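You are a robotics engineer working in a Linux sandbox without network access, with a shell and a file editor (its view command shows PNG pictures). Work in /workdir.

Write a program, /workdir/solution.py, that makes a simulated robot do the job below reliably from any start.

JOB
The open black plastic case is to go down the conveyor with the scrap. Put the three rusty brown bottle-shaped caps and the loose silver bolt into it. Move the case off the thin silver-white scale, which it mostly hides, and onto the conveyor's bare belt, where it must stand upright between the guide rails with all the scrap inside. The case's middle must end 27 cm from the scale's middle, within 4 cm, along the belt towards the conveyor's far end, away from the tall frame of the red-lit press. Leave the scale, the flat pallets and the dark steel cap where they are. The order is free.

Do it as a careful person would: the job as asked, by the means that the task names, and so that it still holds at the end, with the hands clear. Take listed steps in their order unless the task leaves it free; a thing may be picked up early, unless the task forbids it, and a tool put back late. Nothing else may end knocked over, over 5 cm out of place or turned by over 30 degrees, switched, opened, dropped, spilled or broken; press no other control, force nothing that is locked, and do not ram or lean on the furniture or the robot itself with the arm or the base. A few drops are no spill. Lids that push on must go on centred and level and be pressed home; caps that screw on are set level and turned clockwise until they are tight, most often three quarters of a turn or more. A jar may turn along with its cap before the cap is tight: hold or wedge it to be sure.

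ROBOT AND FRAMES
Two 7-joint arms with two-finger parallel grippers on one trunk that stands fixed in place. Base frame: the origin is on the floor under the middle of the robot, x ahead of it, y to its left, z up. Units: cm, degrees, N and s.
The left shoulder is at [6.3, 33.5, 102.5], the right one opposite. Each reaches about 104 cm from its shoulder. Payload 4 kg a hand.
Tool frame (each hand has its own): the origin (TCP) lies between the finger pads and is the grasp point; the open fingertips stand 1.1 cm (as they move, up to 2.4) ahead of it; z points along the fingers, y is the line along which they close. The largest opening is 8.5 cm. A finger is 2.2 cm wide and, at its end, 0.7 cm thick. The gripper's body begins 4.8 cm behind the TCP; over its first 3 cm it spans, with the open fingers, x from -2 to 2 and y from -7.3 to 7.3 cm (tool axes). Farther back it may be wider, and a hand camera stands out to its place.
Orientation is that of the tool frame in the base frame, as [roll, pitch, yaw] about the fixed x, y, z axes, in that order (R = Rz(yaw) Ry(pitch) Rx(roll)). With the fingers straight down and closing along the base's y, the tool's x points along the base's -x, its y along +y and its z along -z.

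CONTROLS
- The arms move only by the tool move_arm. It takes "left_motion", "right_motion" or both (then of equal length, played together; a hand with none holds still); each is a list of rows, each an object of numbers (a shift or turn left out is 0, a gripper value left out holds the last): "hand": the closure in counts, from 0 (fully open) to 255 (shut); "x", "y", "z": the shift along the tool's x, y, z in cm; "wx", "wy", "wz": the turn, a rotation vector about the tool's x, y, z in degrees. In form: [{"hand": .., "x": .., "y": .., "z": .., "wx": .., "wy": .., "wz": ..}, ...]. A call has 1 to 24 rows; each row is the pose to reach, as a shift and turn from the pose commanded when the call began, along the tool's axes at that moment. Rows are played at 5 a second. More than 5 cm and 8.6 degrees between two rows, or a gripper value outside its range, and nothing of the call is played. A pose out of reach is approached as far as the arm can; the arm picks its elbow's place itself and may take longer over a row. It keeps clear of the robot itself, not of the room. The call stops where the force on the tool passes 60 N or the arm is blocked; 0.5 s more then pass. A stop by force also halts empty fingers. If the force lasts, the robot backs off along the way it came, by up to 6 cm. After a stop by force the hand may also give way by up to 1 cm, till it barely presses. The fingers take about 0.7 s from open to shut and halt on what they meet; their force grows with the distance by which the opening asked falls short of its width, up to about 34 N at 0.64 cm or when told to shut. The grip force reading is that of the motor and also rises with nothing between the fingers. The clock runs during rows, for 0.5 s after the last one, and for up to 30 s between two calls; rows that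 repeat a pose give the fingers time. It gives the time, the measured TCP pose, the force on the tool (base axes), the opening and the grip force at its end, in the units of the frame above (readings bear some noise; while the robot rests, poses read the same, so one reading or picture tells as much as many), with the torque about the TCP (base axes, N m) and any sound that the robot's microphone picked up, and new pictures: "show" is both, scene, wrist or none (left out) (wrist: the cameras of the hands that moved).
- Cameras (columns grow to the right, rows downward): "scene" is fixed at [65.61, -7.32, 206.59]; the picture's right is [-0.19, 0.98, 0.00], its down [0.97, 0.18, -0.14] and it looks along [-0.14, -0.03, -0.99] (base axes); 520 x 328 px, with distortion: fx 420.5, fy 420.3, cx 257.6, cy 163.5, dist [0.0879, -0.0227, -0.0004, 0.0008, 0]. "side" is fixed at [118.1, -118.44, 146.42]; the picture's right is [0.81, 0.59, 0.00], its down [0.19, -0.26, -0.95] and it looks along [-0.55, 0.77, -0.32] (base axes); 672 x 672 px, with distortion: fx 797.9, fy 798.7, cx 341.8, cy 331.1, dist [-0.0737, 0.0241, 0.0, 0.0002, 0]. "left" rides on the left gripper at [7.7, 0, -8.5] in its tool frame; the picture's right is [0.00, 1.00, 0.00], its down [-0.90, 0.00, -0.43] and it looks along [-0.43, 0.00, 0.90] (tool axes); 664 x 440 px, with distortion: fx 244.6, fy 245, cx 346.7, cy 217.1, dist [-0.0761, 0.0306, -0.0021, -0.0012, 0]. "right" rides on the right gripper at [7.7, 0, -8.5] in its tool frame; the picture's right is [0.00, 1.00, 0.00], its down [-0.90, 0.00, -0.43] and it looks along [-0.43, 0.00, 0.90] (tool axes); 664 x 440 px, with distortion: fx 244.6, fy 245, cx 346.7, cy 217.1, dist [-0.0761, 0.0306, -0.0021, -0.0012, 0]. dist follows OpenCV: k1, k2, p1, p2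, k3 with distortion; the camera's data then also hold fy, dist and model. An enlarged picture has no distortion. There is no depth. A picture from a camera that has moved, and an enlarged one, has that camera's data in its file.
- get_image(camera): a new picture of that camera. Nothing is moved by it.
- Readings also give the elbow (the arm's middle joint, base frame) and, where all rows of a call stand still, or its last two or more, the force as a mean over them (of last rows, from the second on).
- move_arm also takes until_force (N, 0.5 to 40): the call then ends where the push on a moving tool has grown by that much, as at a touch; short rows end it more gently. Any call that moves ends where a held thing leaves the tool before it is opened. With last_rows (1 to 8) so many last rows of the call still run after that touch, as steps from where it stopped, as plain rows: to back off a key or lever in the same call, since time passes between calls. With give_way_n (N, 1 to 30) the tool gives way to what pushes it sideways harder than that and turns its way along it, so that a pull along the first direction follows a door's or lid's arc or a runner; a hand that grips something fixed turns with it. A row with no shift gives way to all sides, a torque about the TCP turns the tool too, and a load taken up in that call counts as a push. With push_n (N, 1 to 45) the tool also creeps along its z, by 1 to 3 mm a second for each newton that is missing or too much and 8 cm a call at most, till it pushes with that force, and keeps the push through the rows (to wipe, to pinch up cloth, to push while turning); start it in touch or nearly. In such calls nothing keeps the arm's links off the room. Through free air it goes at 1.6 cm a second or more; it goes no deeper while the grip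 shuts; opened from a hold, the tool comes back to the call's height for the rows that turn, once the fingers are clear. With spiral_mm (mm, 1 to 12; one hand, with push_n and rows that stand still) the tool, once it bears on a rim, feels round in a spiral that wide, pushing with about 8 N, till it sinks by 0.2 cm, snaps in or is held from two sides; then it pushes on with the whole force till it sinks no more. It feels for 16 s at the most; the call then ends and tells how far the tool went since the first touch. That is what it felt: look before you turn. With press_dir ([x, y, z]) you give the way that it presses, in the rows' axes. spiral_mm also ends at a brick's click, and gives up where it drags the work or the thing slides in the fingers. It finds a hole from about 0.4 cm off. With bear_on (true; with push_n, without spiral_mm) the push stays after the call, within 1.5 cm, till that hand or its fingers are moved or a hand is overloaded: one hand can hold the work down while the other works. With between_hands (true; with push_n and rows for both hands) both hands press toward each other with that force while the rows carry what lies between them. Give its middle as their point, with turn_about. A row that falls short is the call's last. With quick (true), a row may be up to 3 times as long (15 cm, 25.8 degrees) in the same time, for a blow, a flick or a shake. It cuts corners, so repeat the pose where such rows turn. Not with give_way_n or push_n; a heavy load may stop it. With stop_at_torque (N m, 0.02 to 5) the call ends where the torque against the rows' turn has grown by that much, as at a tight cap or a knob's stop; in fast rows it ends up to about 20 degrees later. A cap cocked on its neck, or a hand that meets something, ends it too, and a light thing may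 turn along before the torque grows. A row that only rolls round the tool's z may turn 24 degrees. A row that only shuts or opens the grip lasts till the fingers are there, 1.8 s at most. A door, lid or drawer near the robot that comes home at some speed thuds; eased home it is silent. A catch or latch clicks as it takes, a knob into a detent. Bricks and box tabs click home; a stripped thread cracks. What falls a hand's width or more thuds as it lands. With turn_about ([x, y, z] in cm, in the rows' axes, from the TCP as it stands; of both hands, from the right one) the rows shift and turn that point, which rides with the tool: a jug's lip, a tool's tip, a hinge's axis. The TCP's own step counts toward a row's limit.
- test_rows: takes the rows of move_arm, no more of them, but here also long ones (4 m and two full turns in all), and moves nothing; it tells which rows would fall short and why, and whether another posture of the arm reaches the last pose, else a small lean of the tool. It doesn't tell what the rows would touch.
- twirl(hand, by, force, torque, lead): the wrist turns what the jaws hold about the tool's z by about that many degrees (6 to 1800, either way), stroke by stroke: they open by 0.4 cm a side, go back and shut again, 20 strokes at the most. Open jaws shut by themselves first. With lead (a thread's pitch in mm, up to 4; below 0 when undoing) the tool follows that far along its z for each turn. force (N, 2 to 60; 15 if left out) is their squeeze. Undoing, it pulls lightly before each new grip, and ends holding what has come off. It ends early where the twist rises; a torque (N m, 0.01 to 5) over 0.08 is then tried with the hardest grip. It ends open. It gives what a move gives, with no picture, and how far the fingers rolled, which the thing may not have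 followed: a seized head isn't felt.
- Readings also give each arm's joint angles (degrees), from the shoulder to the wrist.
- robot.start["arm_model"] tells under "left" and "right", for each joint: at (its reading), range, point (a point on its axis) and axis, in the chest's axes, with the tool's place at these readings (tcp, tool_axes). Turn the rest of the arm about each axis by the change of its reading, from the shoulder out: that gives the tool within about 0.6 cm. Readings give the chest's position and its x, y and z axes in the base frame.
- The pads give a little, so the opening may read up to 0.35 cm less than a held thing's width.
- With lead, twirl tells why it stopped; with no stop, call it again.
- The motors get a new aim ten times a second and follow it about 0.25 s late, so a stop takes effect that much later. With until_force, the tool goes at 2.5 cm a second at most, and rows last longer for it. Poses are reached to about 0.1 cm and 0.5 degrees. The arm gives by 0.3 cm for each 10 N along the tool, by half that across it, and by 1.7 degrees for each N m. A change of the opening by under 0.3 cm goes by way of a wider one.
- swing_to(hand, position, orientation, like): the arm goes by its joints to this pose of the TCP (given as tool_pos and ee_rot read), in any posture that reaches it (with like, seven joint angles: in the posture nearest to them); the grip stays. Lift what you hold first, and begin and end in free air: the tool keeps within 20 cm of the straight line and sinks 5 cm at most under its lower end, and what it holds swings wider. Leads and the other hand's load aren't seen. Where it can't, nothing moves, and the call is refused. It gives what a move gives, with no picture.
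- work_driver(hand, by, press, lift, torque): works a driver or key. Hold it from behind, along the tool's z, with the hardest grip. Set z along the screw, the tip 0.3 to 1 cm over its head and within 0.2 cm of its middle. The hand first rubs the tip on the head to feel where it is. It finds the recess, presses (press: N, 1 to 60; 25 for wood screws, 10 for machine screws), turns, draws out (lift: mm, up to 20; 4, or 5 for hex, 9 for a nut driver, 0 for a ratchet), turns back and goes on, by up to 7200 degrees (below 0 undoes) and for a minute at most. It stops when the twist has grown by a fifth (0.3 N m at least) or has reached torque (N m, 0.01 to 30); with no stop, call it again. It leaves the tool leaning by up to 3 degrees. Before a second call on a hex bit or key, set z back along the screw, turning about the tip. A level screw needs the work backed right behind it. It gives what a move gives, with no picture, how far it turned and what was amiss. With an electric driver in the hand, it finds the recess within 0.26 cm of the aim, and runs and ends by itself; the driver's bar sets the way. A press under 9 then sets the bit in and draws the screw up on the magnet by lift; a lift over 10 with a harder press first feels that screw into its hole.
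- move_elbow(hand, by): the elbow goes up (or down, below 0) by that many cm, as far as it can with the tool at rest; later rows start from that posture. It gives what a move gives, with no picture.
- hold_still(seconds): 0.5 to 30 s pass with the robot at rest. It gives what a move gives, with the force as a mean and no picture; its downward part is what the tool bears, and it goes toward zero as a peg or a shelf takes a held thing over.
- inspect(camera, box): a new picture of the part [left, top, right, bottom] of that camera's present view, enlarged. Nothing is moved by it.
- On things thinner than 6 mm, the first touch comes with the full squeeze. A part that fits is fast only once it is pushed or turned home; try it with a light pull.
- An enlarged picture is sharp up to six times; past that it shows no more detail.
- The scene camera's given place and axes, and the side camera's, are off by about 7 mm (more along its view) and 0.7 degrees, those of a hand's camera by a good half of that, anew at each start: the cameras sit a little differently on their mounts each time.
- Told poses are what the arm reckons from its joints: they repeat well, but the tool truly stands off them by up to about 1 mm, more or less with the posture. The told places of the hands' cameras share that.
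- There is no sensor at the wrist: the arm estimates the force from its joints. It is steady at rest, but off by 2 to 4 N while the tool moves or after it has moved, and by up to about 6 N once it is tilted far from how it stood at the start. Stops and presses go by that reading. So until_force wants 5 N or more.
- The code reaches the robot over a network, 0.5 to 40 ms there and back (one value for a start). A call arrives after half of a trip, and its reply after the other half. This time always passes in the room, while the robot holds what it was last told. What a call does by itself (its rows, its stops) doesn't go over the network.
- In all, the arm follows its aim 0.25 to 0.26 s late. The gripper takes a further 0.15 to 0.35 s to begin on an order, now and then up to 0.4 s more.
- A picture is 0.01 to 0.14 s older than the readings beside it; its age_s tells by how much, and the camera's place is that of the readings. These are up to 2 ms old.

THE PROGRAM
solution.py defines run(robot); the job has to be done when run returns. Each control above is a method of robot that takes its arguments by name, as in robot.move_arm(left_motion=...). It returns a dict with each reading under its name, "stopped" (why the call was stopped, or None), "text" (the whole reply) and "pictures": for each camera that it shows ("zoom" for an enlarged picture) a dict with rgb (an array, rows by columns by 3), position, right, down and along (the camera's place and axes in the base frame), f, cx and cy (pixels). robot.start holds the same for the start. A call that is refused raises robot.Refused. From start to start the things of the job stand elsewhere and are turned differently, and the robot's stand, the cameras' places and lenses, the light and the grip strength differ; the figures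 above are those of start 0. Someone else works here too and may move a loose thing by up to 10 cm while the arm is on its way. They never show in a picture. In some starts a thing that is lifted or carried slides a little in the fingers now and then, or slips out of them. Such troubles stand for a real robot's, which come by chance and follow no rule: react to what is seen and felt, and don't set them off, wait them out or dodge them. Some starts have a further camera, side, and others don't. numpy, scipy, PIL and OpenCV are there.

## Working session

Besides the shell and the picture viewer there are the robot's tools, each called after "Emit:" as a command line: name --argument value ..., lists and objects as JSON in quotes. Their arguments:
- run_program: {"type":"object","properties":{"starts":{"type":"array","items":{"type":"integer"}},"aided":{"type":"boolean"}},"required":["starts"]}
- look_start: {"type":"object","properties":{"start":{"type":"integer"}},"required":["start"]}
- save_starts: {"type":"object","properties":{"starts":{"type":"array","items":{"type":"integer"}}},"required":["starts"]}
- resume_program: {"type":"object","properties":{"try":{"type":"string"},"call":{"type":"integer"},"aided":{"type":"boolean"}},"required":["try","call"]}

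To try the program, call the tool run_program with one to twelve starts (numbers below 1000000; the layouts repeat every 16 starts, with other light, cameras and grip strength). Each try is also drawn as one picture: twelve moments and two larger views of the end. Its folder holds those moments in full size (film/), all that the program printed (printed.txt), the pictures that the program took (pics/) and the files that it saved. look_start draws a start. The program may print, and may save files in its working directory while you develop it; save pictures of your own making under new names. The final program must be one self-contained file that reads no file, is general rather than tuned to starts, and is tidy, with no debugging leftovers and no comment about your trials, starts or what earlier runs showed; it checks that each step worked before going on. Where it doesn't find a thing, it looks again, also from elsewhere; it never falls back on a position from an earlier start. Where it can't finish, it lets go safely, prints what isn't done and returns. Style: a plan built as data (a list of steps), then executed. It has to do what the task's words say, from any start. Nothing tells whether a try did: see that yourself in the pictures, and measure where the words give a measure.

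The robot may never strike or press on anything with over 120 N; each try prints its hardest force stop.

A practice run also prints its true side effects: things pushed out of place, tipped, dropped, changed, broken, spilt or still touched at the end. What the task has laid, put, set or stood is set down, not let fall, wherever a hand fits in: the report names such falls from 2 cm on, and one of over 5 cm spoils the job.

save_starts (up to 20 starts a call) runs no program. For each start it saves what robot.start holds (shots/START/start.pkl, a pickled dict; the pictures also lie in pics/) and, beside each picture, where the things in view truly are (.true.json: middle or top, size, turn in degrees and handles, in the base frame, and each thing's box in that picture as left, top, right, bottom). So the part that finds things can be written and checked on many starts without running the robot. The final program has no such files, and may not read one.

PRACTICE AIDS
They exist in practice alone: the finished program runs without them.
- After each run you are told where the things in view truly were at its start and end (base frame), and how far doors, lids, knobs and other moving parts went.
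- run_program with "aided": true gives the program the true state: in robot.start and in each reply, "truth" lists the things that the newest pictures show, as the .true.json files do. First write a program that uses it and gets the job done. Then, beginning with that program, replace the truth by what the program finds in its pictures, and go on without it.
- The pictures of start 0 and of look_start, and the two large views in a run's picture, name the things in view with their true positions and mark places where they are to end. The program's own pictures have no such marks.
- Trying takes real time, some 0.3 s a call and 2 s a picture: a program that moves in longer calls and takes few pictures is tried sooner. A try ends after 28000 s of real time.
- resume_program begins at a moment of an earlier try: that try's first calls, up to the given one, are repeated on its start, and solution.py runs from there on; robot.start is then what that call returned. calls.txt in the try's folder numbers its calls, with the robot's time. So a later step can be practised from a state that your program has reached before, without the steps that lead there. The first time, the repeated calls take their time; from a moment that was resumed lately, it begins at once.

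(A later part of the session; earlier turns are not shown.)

```bash
cd /workdir && sed -n 1,43p solution.py; sed -n 876,926p solution.py; sed -n 1008,1115p solution.py; sed -n 1408,1590p solution.py
```

```text
"""Puts the scrap into the open case and moves the case off the scale, along the conveyor.

The scene camera finds the conveyor and the case roughly; the hand cameras, calibrated on their own
finger pads, measure everything closely. From that model a plan is built as a list of steps and then
executed. Each step looks before it acts and checks its result; after a surprise the robot looks
over the belt again and plans anew. Lengths are in cm, angles in degrees.
"""

import copy
from dataclasses import dataclass, field, replace
from itertools import islice

import cv2
import numpy as np
from scipy import ndimage
from scipy.optimize import least_squares
from scipy.spatial.transform import Rotation

# The conveyor's frame has x across the belt and y along it, towards the far end.
BELT_Z, BELT_HALF, FRAME_Z, FRAME_HALF = 83.5, 13.0, 83.75, 17.0
RAIL_X, RAIL_UP, RAIL_RADIUS = 15.0, 6.7, 0.6
CASE_HALF, CASE_HEIGHT, WALL = np.array([10.25, 10.95]), 13.5, 0.4
SCALE_HALF, SCALE_HEIGHT = np.array([8.5, 11.0]), 1.8
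PALLET_HALF, PALLET_HEIGHT, PIN_RADIUS, PIN_HEIGHT = np.array([10.0, 6.0]), 2.0, 1.4, 5.5
CAP_RADIUS, CAP_BODY, CAP_HEIGHT = 1.82, 5.0, 7.8
CAP_PROFILE = ((0.0, CAP_RADIUS), (CAP_BODY, CAP_RADIUS), (5.9, 1.4), (CAP_HEIGHT, 0.72))
BOLT_HALF, BOLT_RADIUS, BOLT_HEAD = 2.9, 0.5, 0.87
CAP_COUNT = 3
GOAL_DISTANCE = 27.0
ROOM_TINT = np.float32([0.965, 1.025, 1.01])

OPEN, WALL_OPENING, LET_GO = 8.5, 4.0, 1.2
HOVER, CASE_LIFT, WALL_BITE = 6.5, 3.8, 2.7
EARLY_TOUCH = 5.3  # how much sooner a part meets the floor if it has slid down in the fingers
FREE_HEIGHT = BELT_Z + SCALE_HEIGHT + CASE_HEIGHT + 5  # the TCP of an empty hand that passes over everything
ROUNDS = 15
HAND_LENGTH, UPPER_ARM, FOREARM = 31.0, 42.07, 31.4
FINGERS_DOWN = np.diag([1.0, -1.0, -1.0])
UP = np.array([0.0, 0.0, 1.0])
CAMERA_AT = np.array([7.68, 0.0, -8.43])
CAMERA_AXES = np.array([[0, 1, 0], [-0.9027, 0, -0.4303], [-0.4303, 0, 0.9027]]).T


        return np.array(poses[1:])

    def play(self, rows, **options):
        try:
            self.reading = self.robot.move_arm(**{self.side + "_motion": rows}, **options)
        except self.robot.Refused as refusal:
            raise Setback(f"a move was refused: {refusal}")
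        return self.reading["stopped"]

    def follow(self, corners, step, **options):
        """Moves through the corners and gives the reason if the arm was stopped."""
        poses = self.route([self.pose, *corners], step)
        for chunk in np.array_split(poses, -(-len(poses) // 22)):
            axes = tool_axes(self.pose)
            turns = Rotation.from_matrix(axes.T @ tool_axes(chunk)).as_rotvec(degrees=True)
            rows = np.c_[(chunk[:, :3] - self.pose[:3]) @ axes, turns]
            stopped = self.play([dict(zip(("x", "y", "z", "wx", "wy", "wz"), row)) for row in rows.tolist()], **options)
            if stopped:
                return stopped
            if length(carried(self.pose, 10 * BALL) - carried(chunk[-1], 10 * BALL)).max() > 1.5:
                raise Setback(f"the {self.side} arm fell short of its aim")
        return None

    def move(self, *corners, step=4.0):
        stopped = self.follow(corners, step)
        if stopped:
            raise Setback(stopped)

    def feel(self, pose, force=7.0, step=0.5):
        """Moves slowly until it arrives or meets something twice in one place, and gives the way that was left."""
        left, laden = np.inf, self.holding
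        for _ in range(6):
            if not self.follow([pose], step, until_force=force):
                return 0.0
            before, left = left, length(self.pose[:3] - pose[:3])
            if left < 0.2 or before - left < 0.3 or laden and not self.holding:
                break
        return left

    def grip(self, opening):
        """Sets the opening, or shuts the fingers with 0, and gives the opening that they came to."""
        row = {"hand": int(round(255 * (1 - opening / OPEN)))}
        for _ in range(3):
            before = self.opening
            if abs(before - opening) < 0.2:
                break
            self.play([row, row])
            if abs(self.opening - before) < 0.1 or self.holding and not opening:
                break
        return self.opening



def ways_to_hold(part, yaw):
    """Rows of spin, pitch, roll, the aim's shift along and up, the fingers' reach past it, width, opening, cost."""
    if part.standing:
        rows = grid(yaw + np.arange(0, 360, 15), (-24, -12, 0, 10, 18, 26, 34, 42), [0], [0], span(0.8, 0.8), [1.7],
                    [2 * CAP_RADIUS], (6.6, 5.2))
        return np.c_[rows, abs(rows[:, 1] - 6) / 20 + 1.5 * (rows[:, 4] + 0.8) + 0.4 * (6.6 - rows[:, 7])]
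    askew = np.r_[span(24, 12), 180 + span(24, 12)]
    if part.kind == "bolt":
        across = grid(askew, range(-30, 51, 10), span(9, 9), span(1.2, 1.2), [0], [0.65], [2 * BOLT_RADIUS], (3.6, 2.6))
        by_ends = grid((-101, -90, -79, 79, 90, 101), range(-35, 50, 7), [0], [0], [0], [0.65],
                       [2 * BOLT_HALF], (OPEN, 7.4))
    else:
        across = grid(askew, span(40, 10), span(27, 9), [-1.1], [0], [1.5], [2 * CAP_RADIUS], (6.2, 5.2))
        by_ends = grid((-90, 90), span(42, 7), [0], [0], [0], [1.3], [CAP_HEIGHT], [OPEN])
    across = across[across[:, 7] - across[:, 6] > 1.4 + abs(wrap(across[:, 0], 90)) / 25]
    rows = np.r_[across, by_ends]
    turn, pitch, roll, along, _, _, width, opening = rows.T
    costs = abs(pitch) / 20 + abs(roll) / 7 + abs(wrap(turn, 90)) / 12 + 0.7 * abs(along)
    costs += 0.5 * (2.7 + width - opening) ** 2
    costs[len(across):] += 4
    return np.c_[turn + part.place.yaw, rows[:, 1:], costs]


def part_grips(world, arm, part):
    """The arm's cheapest grip on the part for each way of holding it, the cheapest first."""
    ways, world = ways_to_hold(part, world.belt.yaw), world.without(part)
    along, up, bite, width, opening, costs = ways[:, 3:].T
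    poses = np.c_[part.middle + np.outer(along, part.place.axes[:, 0]) + np.outer(up, UP), ways[:, :3]]
    axes = tool_axes(poses)
    poses[:, :3] -= (fingertip(width) - bite)[:, None] * axes[:, :, 2]
    lowest = poses[:, 2] - 1.05 * abs(axes[:, 2, 0])
    lowest += np.min([fingertip(w) * axes[:, 2, 2] - (w / 2 + 0.7) * abs(axes[:, 2, 1]) for w in (width, opening)], 0)
    between = UP - axes[:, 2:, 1] * axes[:, :, 1]
    poses[:, :3] += np.maximum(part.at[2] + 0.15 - lowest, 0)[:, None] * between / between[:, 2:]
    costs += reach_cost(arm, poses) + reach_cost(arm, raised(poses, HOVER))
    for missed in world.missed_grips:
        costs += 2 * np.exp(-(length(carried(poses, 8 * BALL) - carried(missed, 8 * BALL)).max(1) / 4) ** 2)
    centres, radii = part.balls()
    slanting = (abs(world.belt.into(centres)[:, 0]) + radii).max() > RAIL_X - RAIL_RADIUS - 1.2
    if slanting:
        path = centres + np.arange(2, 9)[:, None, None, None] * way_up(poses, True)[:, None]
        costs += crowding((world.rail_distance(path) - radii).min((0, 2)) + 0.3, 1.0)
    for gape in np.unique(opening):
        chosen = (opening == gape) & np.isfinite(costs)
        if chosen.any():
            costs[chosen] += approach_cost(world, poses[chosen], hand_balls(gape), part.at[2], slanting)
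    grips = {}
    for index in np.argsort(costs)[:np.isfinite(costs).sum()]:
        hold = *poses[index, 4:], up[index], width[index]
        grips.setdefault(hold, Grip(arm, poses[index], opening[index], width[index], costs[index], slanting))
    return list(grips.values())


def as_held(part, grip):
    """The part as it sits once the fingers have shut on it and lined it up."""
    return replace(part, place=part.place.moved(yaw=wrap(grip.pose[3] - part.place.yaw, 90)))


def held_balls(part, grip):
    centres, radii = as_held(part, grip).balls()
    return (centres - grip.pose[:3]) @ tool_axes(grip.pose), radii


def case_spots(world, wall=None):
    """Places on the case's floor, and a cost that keeps its middle free and the load near the wall it is carried by."""
    local = grid(span(7, 1), span(8, 1), [WALL])
    spots, costs = world.case.out(local), 0.25 * np.maximum(6.5 - length(local[:, :2]), 0)
    return spots, costs + (0.15 * abs(wall.into(spots)[:, 1]) if wall else 0)


def belt_spots(world, near, reach):
    """Places on the bare belt around a point, and a cost for their distance from it."""
    spots = world.belt.out(grid(span(8, 2), world.belt.into(near)[1] + span(reach, 2), [0]))
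    spots = spots[[world.support(spot) == BELT_Z for spot in spots]]
    return spots, 0.1 * length((spots - near)[:, :2])


def best_release(world, part, grip, spots):
    """The cheapest way to set the gripped part down on one of the spots: its cost, the pose and the part there."""
    (points, costs), world = spots, world.without(part)
    index, spin = grid(range(len(points)), world.case.yaw + np.arange(0, 360, 15)).T
    if not len(index):
        return np.inf, None, None
    points, costs = points[index.astype(int)], costs[index.astype(int)]
    offsets = Rotation.from_rotvec((spin - grip.pose[3])[:, None] * UP, degrees=True).apply(grip.pose[:3] - part.at)
    poses = np.c_[points + offsets, spin, np.tile(grip.pose[4:], (len(spin), 1))]
    rise = CASE_HEIGHT + 1 if world.in_case(points[0]) else HOVER
    costs = costs + reach_cost(grip.arm, poses) + reach_cost(grip.arm, raised(poses, rise))
    costs += abs(wrap(spin - grip.pose[3])) / 300
    centres, radii = held_balls(part, grip)
    checks = (lambda p: crowding((world.distance(carried(p, centres), points[0, 2]) - radii).min(1), 1.2),
              lambda p: approach_cost(world, p, hand_balls(min(grip.width + LET_GO, OPEN)), points[0, 2]))
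    best = np.inf, None, None
    order = np.argsort(costs)[:np.isfinite(costs).sum()]
    for chunk in np.array_split(order, len(order) // 500 + 1):
        for check in checks:
            chunk = chunk[costs[chunk] < best[0]]
            if len(chunk):
                costs[chunk] += check(poses[chunk])
        if len(chunk) and costs[chunk].min() < best[0]:
            pick = chunk[costs[chunk].argmin()]
            place = Place(points[pick], as_held(part, grip).place.yaw + spin[pick] - grip.pose[3])
            best = costs[pick], poses[pick], replace(part, place=place)
    return best


    def reach_for(self, part, spots):
        """Brings an open hand just over the part, following it if it has been moved, and gives the grip."""
        for _ in range(6):
            grip = best_transfer(self.world, self.arms, part, spots())
            if not grip:
                raise Setback(f"no hand can get at the {part.kind} and take it where it is to go")
            arm, was = grip.arm, replace(part)
            self.travel(arm, grip.backed_off(FREE_HEIGHT - grip.pose[2]))
            arm.grip(OPEN)
            self.sight(arm.view(), part)
            if not part.near(was):
                continue
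            arm.grip(grip.opening)
            blocked = arm.feel(part.followed(was, grip.backed_off(HOVER)))
            there = blocked or self.sight(arm.view(), part) or self.world.found_empty(part.at)
            if there and not blocked and part.near(was):
                return replace(grip, pose=part.followed(was, grip.pose))
            self.world.missed_grips.append(grip.pose)
            if blocked:
                raise Setback(f"the hand met something on its way down to the {part.kind}")
            if not there:
                self.world.empty_spots.append(part.at)
                raise Setback(f"the {part.kind} isn't where it was seen")
        raise Setback(f"the {part.kind} is seen in another place at every look")

    def pick_up(self, part, spots):
        grip = self.reach_for(part, spots)
        arm = grip.arm
        caught = arm.feel(grip.pose, step=0.4) < 0.5 and -0.45 < arm.grip(0) - grip.width < 1.1
        if caught:
            self.held = part, grip
        else:
            self.world.missed_grips.append(grip.pose)
            arm.grip(grip.opening)
        arm.move(grip.backed_off(3.5 if caught and not grip.slanting else 8), step=1.0)
        if not caught:
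            raise Setback(f"the fingers didn't get hold of the {part.kind}")
        return grip

    def lower_onto(self, part, grip, spots):
        """Carries the held part to the best of the spots, feels its way down, and gives its place there."""
        arm, held = grip.arm, held_balls(part, grip)

        def check_hold():
            if not arm.holding:
                raise Setback(f"the {part.kind} slipped from the fingers")

        for _ in range(5):
            check_hold()
            _, pose, there = best_release(self.world, part, grip, spots())
            if pose is None:
                break
            into_case = self.world.in_case(there.at)
            above = raised(pose, CASE_HEIGHT + part.slack + 1 if into_case else 3.5)
            arm.move(*carry_route(self.world, part, grip, arm.pose, above), step=3.0)
            check_hold()
            if into_case and not self.case_stayed(arm, held):
                continue
            for height, step in ((1.5, 0.5), (-0.4, 0.25)):
                short = arm.feel(raised(pose, height), step=step)
                check_hold()
            by_the_neck = part.standing and arm.opening < grip.width - 0.45
            if short < EARLY_TOUCH + 1.5 * by_the_neck:
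                return there.place
            self.world.others.append(there)
            self.look_into_case([arm], held)
        raise Setback(f"there is no room to set the {part.kind} down")

    def transfer(self, part, spots):
        """Picks the part up, sets it down on the best of the spots, and gives the arm that did it."""
        grip = self.pick_up(part, spots)
        arm, part.place = grip.arm, self.lower_onto(part, grip, spots)
        self.held, self.world = None, self.world.without(part)
        (self.world.stowed if self.world.in_case(part.at) else self.world.loose).append(part)
        arm.grip(min(max(grip.width, arm.opening) + LET_GO, OPEN))
        arm.move(at_least(arm.pose, FREE_HEIGHT), step=2.0)
        arm.grip(OPEN)
        return arm

    def stow(self, step):
        arm = self.transfer(step.part, lambda: case_spots(self.world, step.spot))
        self.set_down += 1
        count = len(self.world.stowed)
        self.look_into_case([arm])
        if len(self.world.stowed) < count:
            raise Setback(f"the {step.part.kind} isn't to be seen in the case")

    def shift(self, step):
        self.transfer(step.part, lambda: belt_spots(self.world, step.spot.at, 2))

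    # Handling the case

    def check_way(self, spot):
        """Makes sure that no scrap has come to lie where the case is to go."""
        for view in self.look_along(spot, [0]) if self.world.loose else []:
            for part in self.world.loose:
                if self.sight(view, part) and in_the_way(self.world.case, part, spot):
                    raise Setback(f"a {part.kind} is in the case's way")

    def grip_case(self, spot):
        for _ in range(4):
            grip = best_case_grip(self.world, self.arms, spot)
            if not grip:
                raise Setback("no arm can carry the case to its goal")
            self.travel(grip.arm, grip.backed_off(8))
            if self.case_stayed(grip.arm):
                grip.arm.grip(grip.opening)
                if grip.arm.feel(grip.pose) > 0.5 or abs(grip.arm.grip(0) - WALL) > 0.3:
                    raise Setback("the fingers didn't get hold of the case's wall")
                return grip
        raise Setback("the case is seen in another place at every look")

    def move_case(self, step):
        self.check_way(step.spot)
        grip = self.grip_case(step.spot)
        arm, case = grip.arm, self.world.case
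        lifted, over, down = case_poses(case, step.spot, grip.pose)
        try:
            arm.move(raised(lifted, -CASE_LIFT / 2), step=0.7)
            sagging = arm.opening > WALL + 0.25
            arm.move(*raised(np.array([lifted, over]), -CASE_LIFT / 2 * sagging), step=1.5)
            if arm.feel(raised(down, -0.3), force=12, step=0.3) > CASE_LIFT:
                raise Setback("the case met something before it was down")
        except Setback:
            self.world = self.world.with_case_at(Place(case.at + (arm.pose - grip.pose)[:3] * [1, 1, 0], case.yaw))
            raise
        self.world = self.world.with_case_at(step.spot)
        arm.grip(grip.opening)
        arm.move(at_least(arm.pose, FREE_HEIGHT), step=2.0)
        arm.grip(OPEN)
        self.look_into_case()
        if length(self.world.case.at - step.spot.at) > 1.8:
            raise Setback("the case doesn't stand where it was to be set down")

    # The whole

    def let_go(self):
        """Sets down what the busy hand holds, on a free spot or else where it is, and lifts the open hand clear."""
        arm, held, self.held = self.busy, self.held, None
        if arm is None:
            return
        if arm.holding:
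            if held:
                self.lower_onto(*held, lambda: belt_spots(self.world, held[0].at, 24))
            else:
                arm.feel(raised(arm.pose, BELT_Z + 2 - arm.pose[2]), force=12)
        if arm.pose[2] < FREE_HEIGHT - 1:
            arm.grip(np.clip(arm.opening + LET_GO, 2.0, OPEN))
            arm.follow([at_least(arm.pose, FREE_HEIGHT)], 2.0)
        arm.grip(OPEN)

    def left_undone(self):
        if self.world is None:
            return ["nothing was moved"]
        notes = [f"a {part.kind} is still outside the case" for part in self.world.loose]
        notes += [f"a {kind} wasn't found" for kind in self.missing()]
        notes += ["a part fell into the case instead of being set down"] * (len(self.world.stowed) - self.set_down)
        return notes + ([] if case_arrived(self.world) else ["the case isn't at its goal"])


def run(robot):
    job = Job(robot)
    actions = {"stow": job.stow, "shift": job.shift, "move case": job.move_case}
    for _ in range(ROUNDS):
        try:
            job.let_go()
            if job.world is None:
                job.get_ready()
            job.survey()
            plan = make_plan(job.world, job.arms)
            if not plan:
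                break
            for step in plan:
                actions[step.action](step)
        except Setback as setback:
            print(f"Looking again: {setback}")
    try:
        job.let_go()
        job.use(None)
    except Setback as setback:
        print(f"The hand isn't back at rest: {setback}")
    undone = job.left_undone()
    print("Not done: " + "; ".join(undone) if undone else "Done: the case stands at its goal with all the scrap in it.")
```

```bash
cd /workdir && python3 - <<'E'
from PIL import Image
n=['051','055','063','074','076','087','098','100','103']
a=[Image.open(f'runs/031_start90011/pics/{p}_right.png').convert('RGB') for p in n]
w,h=a[0].size
o=Image.new('RGB',(3*w,3*h))
for i,x in enumerate(a): o.paste(x,((i%3)*w,(i//3)*h))
o.save('/tmp/seq.png')
E
```

```text
(no output)
```

View /tmp/seq.png

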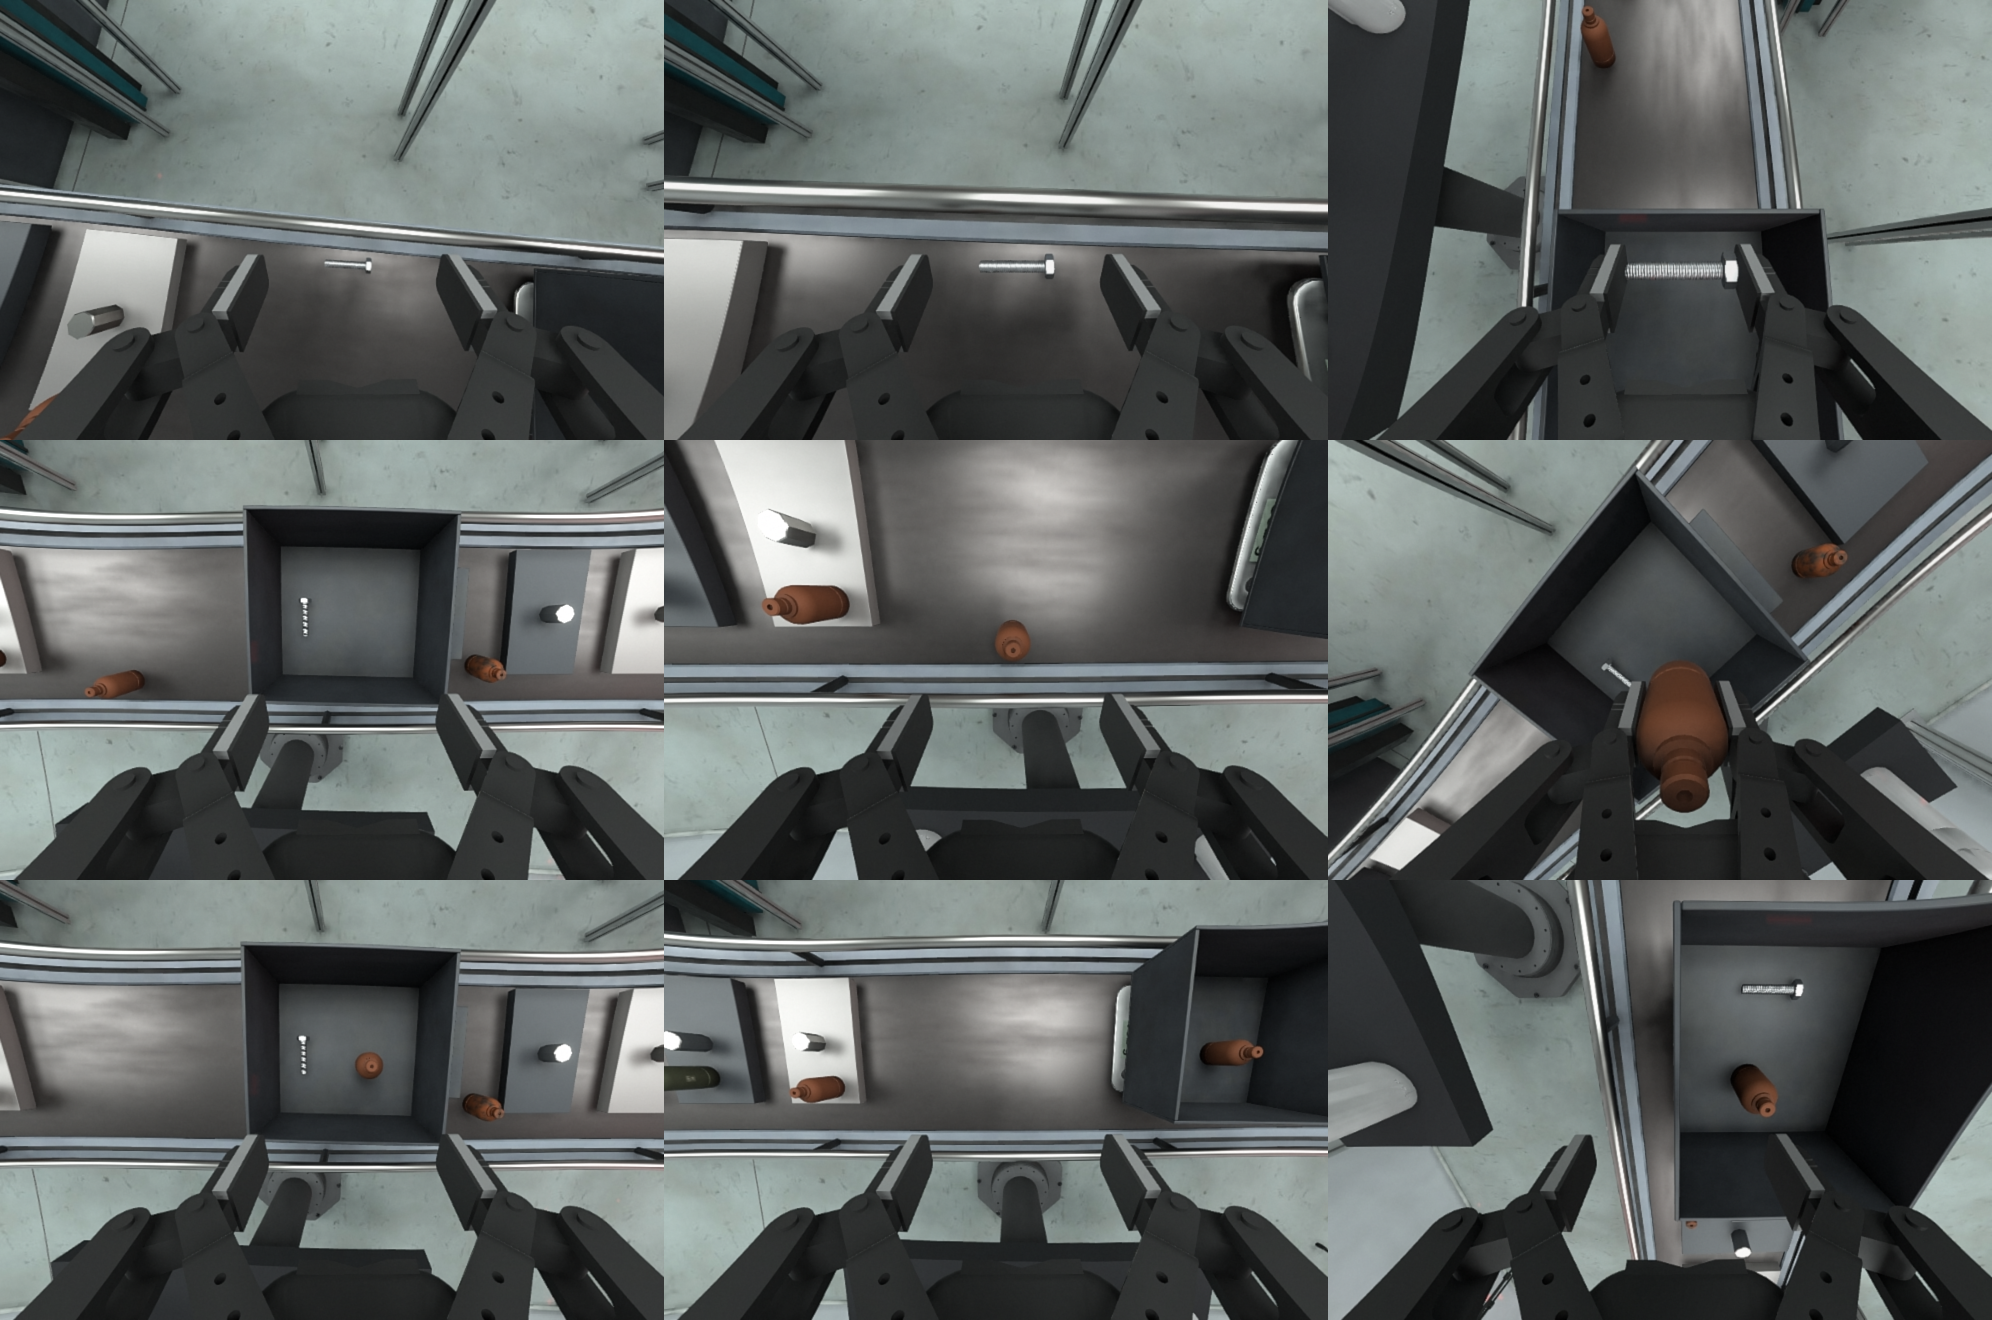

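```bash
cd /workdir && md5sum solution.py && md5sum runs/03[01]_*/solution.py | cut -c1-32 | sort | uniq -c
echo "--- outcomes"; cat runs/03[01]_*/printed.txt | grep -E "^(Done|Not done)" | sort | uniq -c
echo "--- slips"; grep -cE "slipped|left the tool" runs/03[01]_*/printed.txt | grep -v ":0"
echo "--- missed grips"; grep -c "didn't get hold" runs/03[01]_*/printed.txt | grep -v ":0"
echo "--- anything else"; grep -vE "^Done|slipped|left the tool|didn't get hold" runs/03[01]_*/printed.txt
```

```text
9c1e225164f0b54b6a1cff00138ba63b  solution.py
     24 9c1e225164f0b54b6a1cff00138ba63b
--- outcomes
     24 Done: the case stands at its goal with all the scrap in it.
--- slips
runs/030_start90001/printed.txt:1
runs/030_start90003/printed.txt:2
runs/030_start90007/printed.txt:1
runs/030_start90008/printed.txt:2
runs/031_start123456/printed.txt:1
runs/031_start123459/printed.txt:2
runs/031_start90011/printed.txt:1
runs/031_start90013/printed.txt:1
--- missed grips
runs/030_start324/printed.txt:1
runs/030_start335/printed.txt:1
runs/031_start123459/printed.txt:2
runs/031_start123460/printed.txt:1
--- anything else
```

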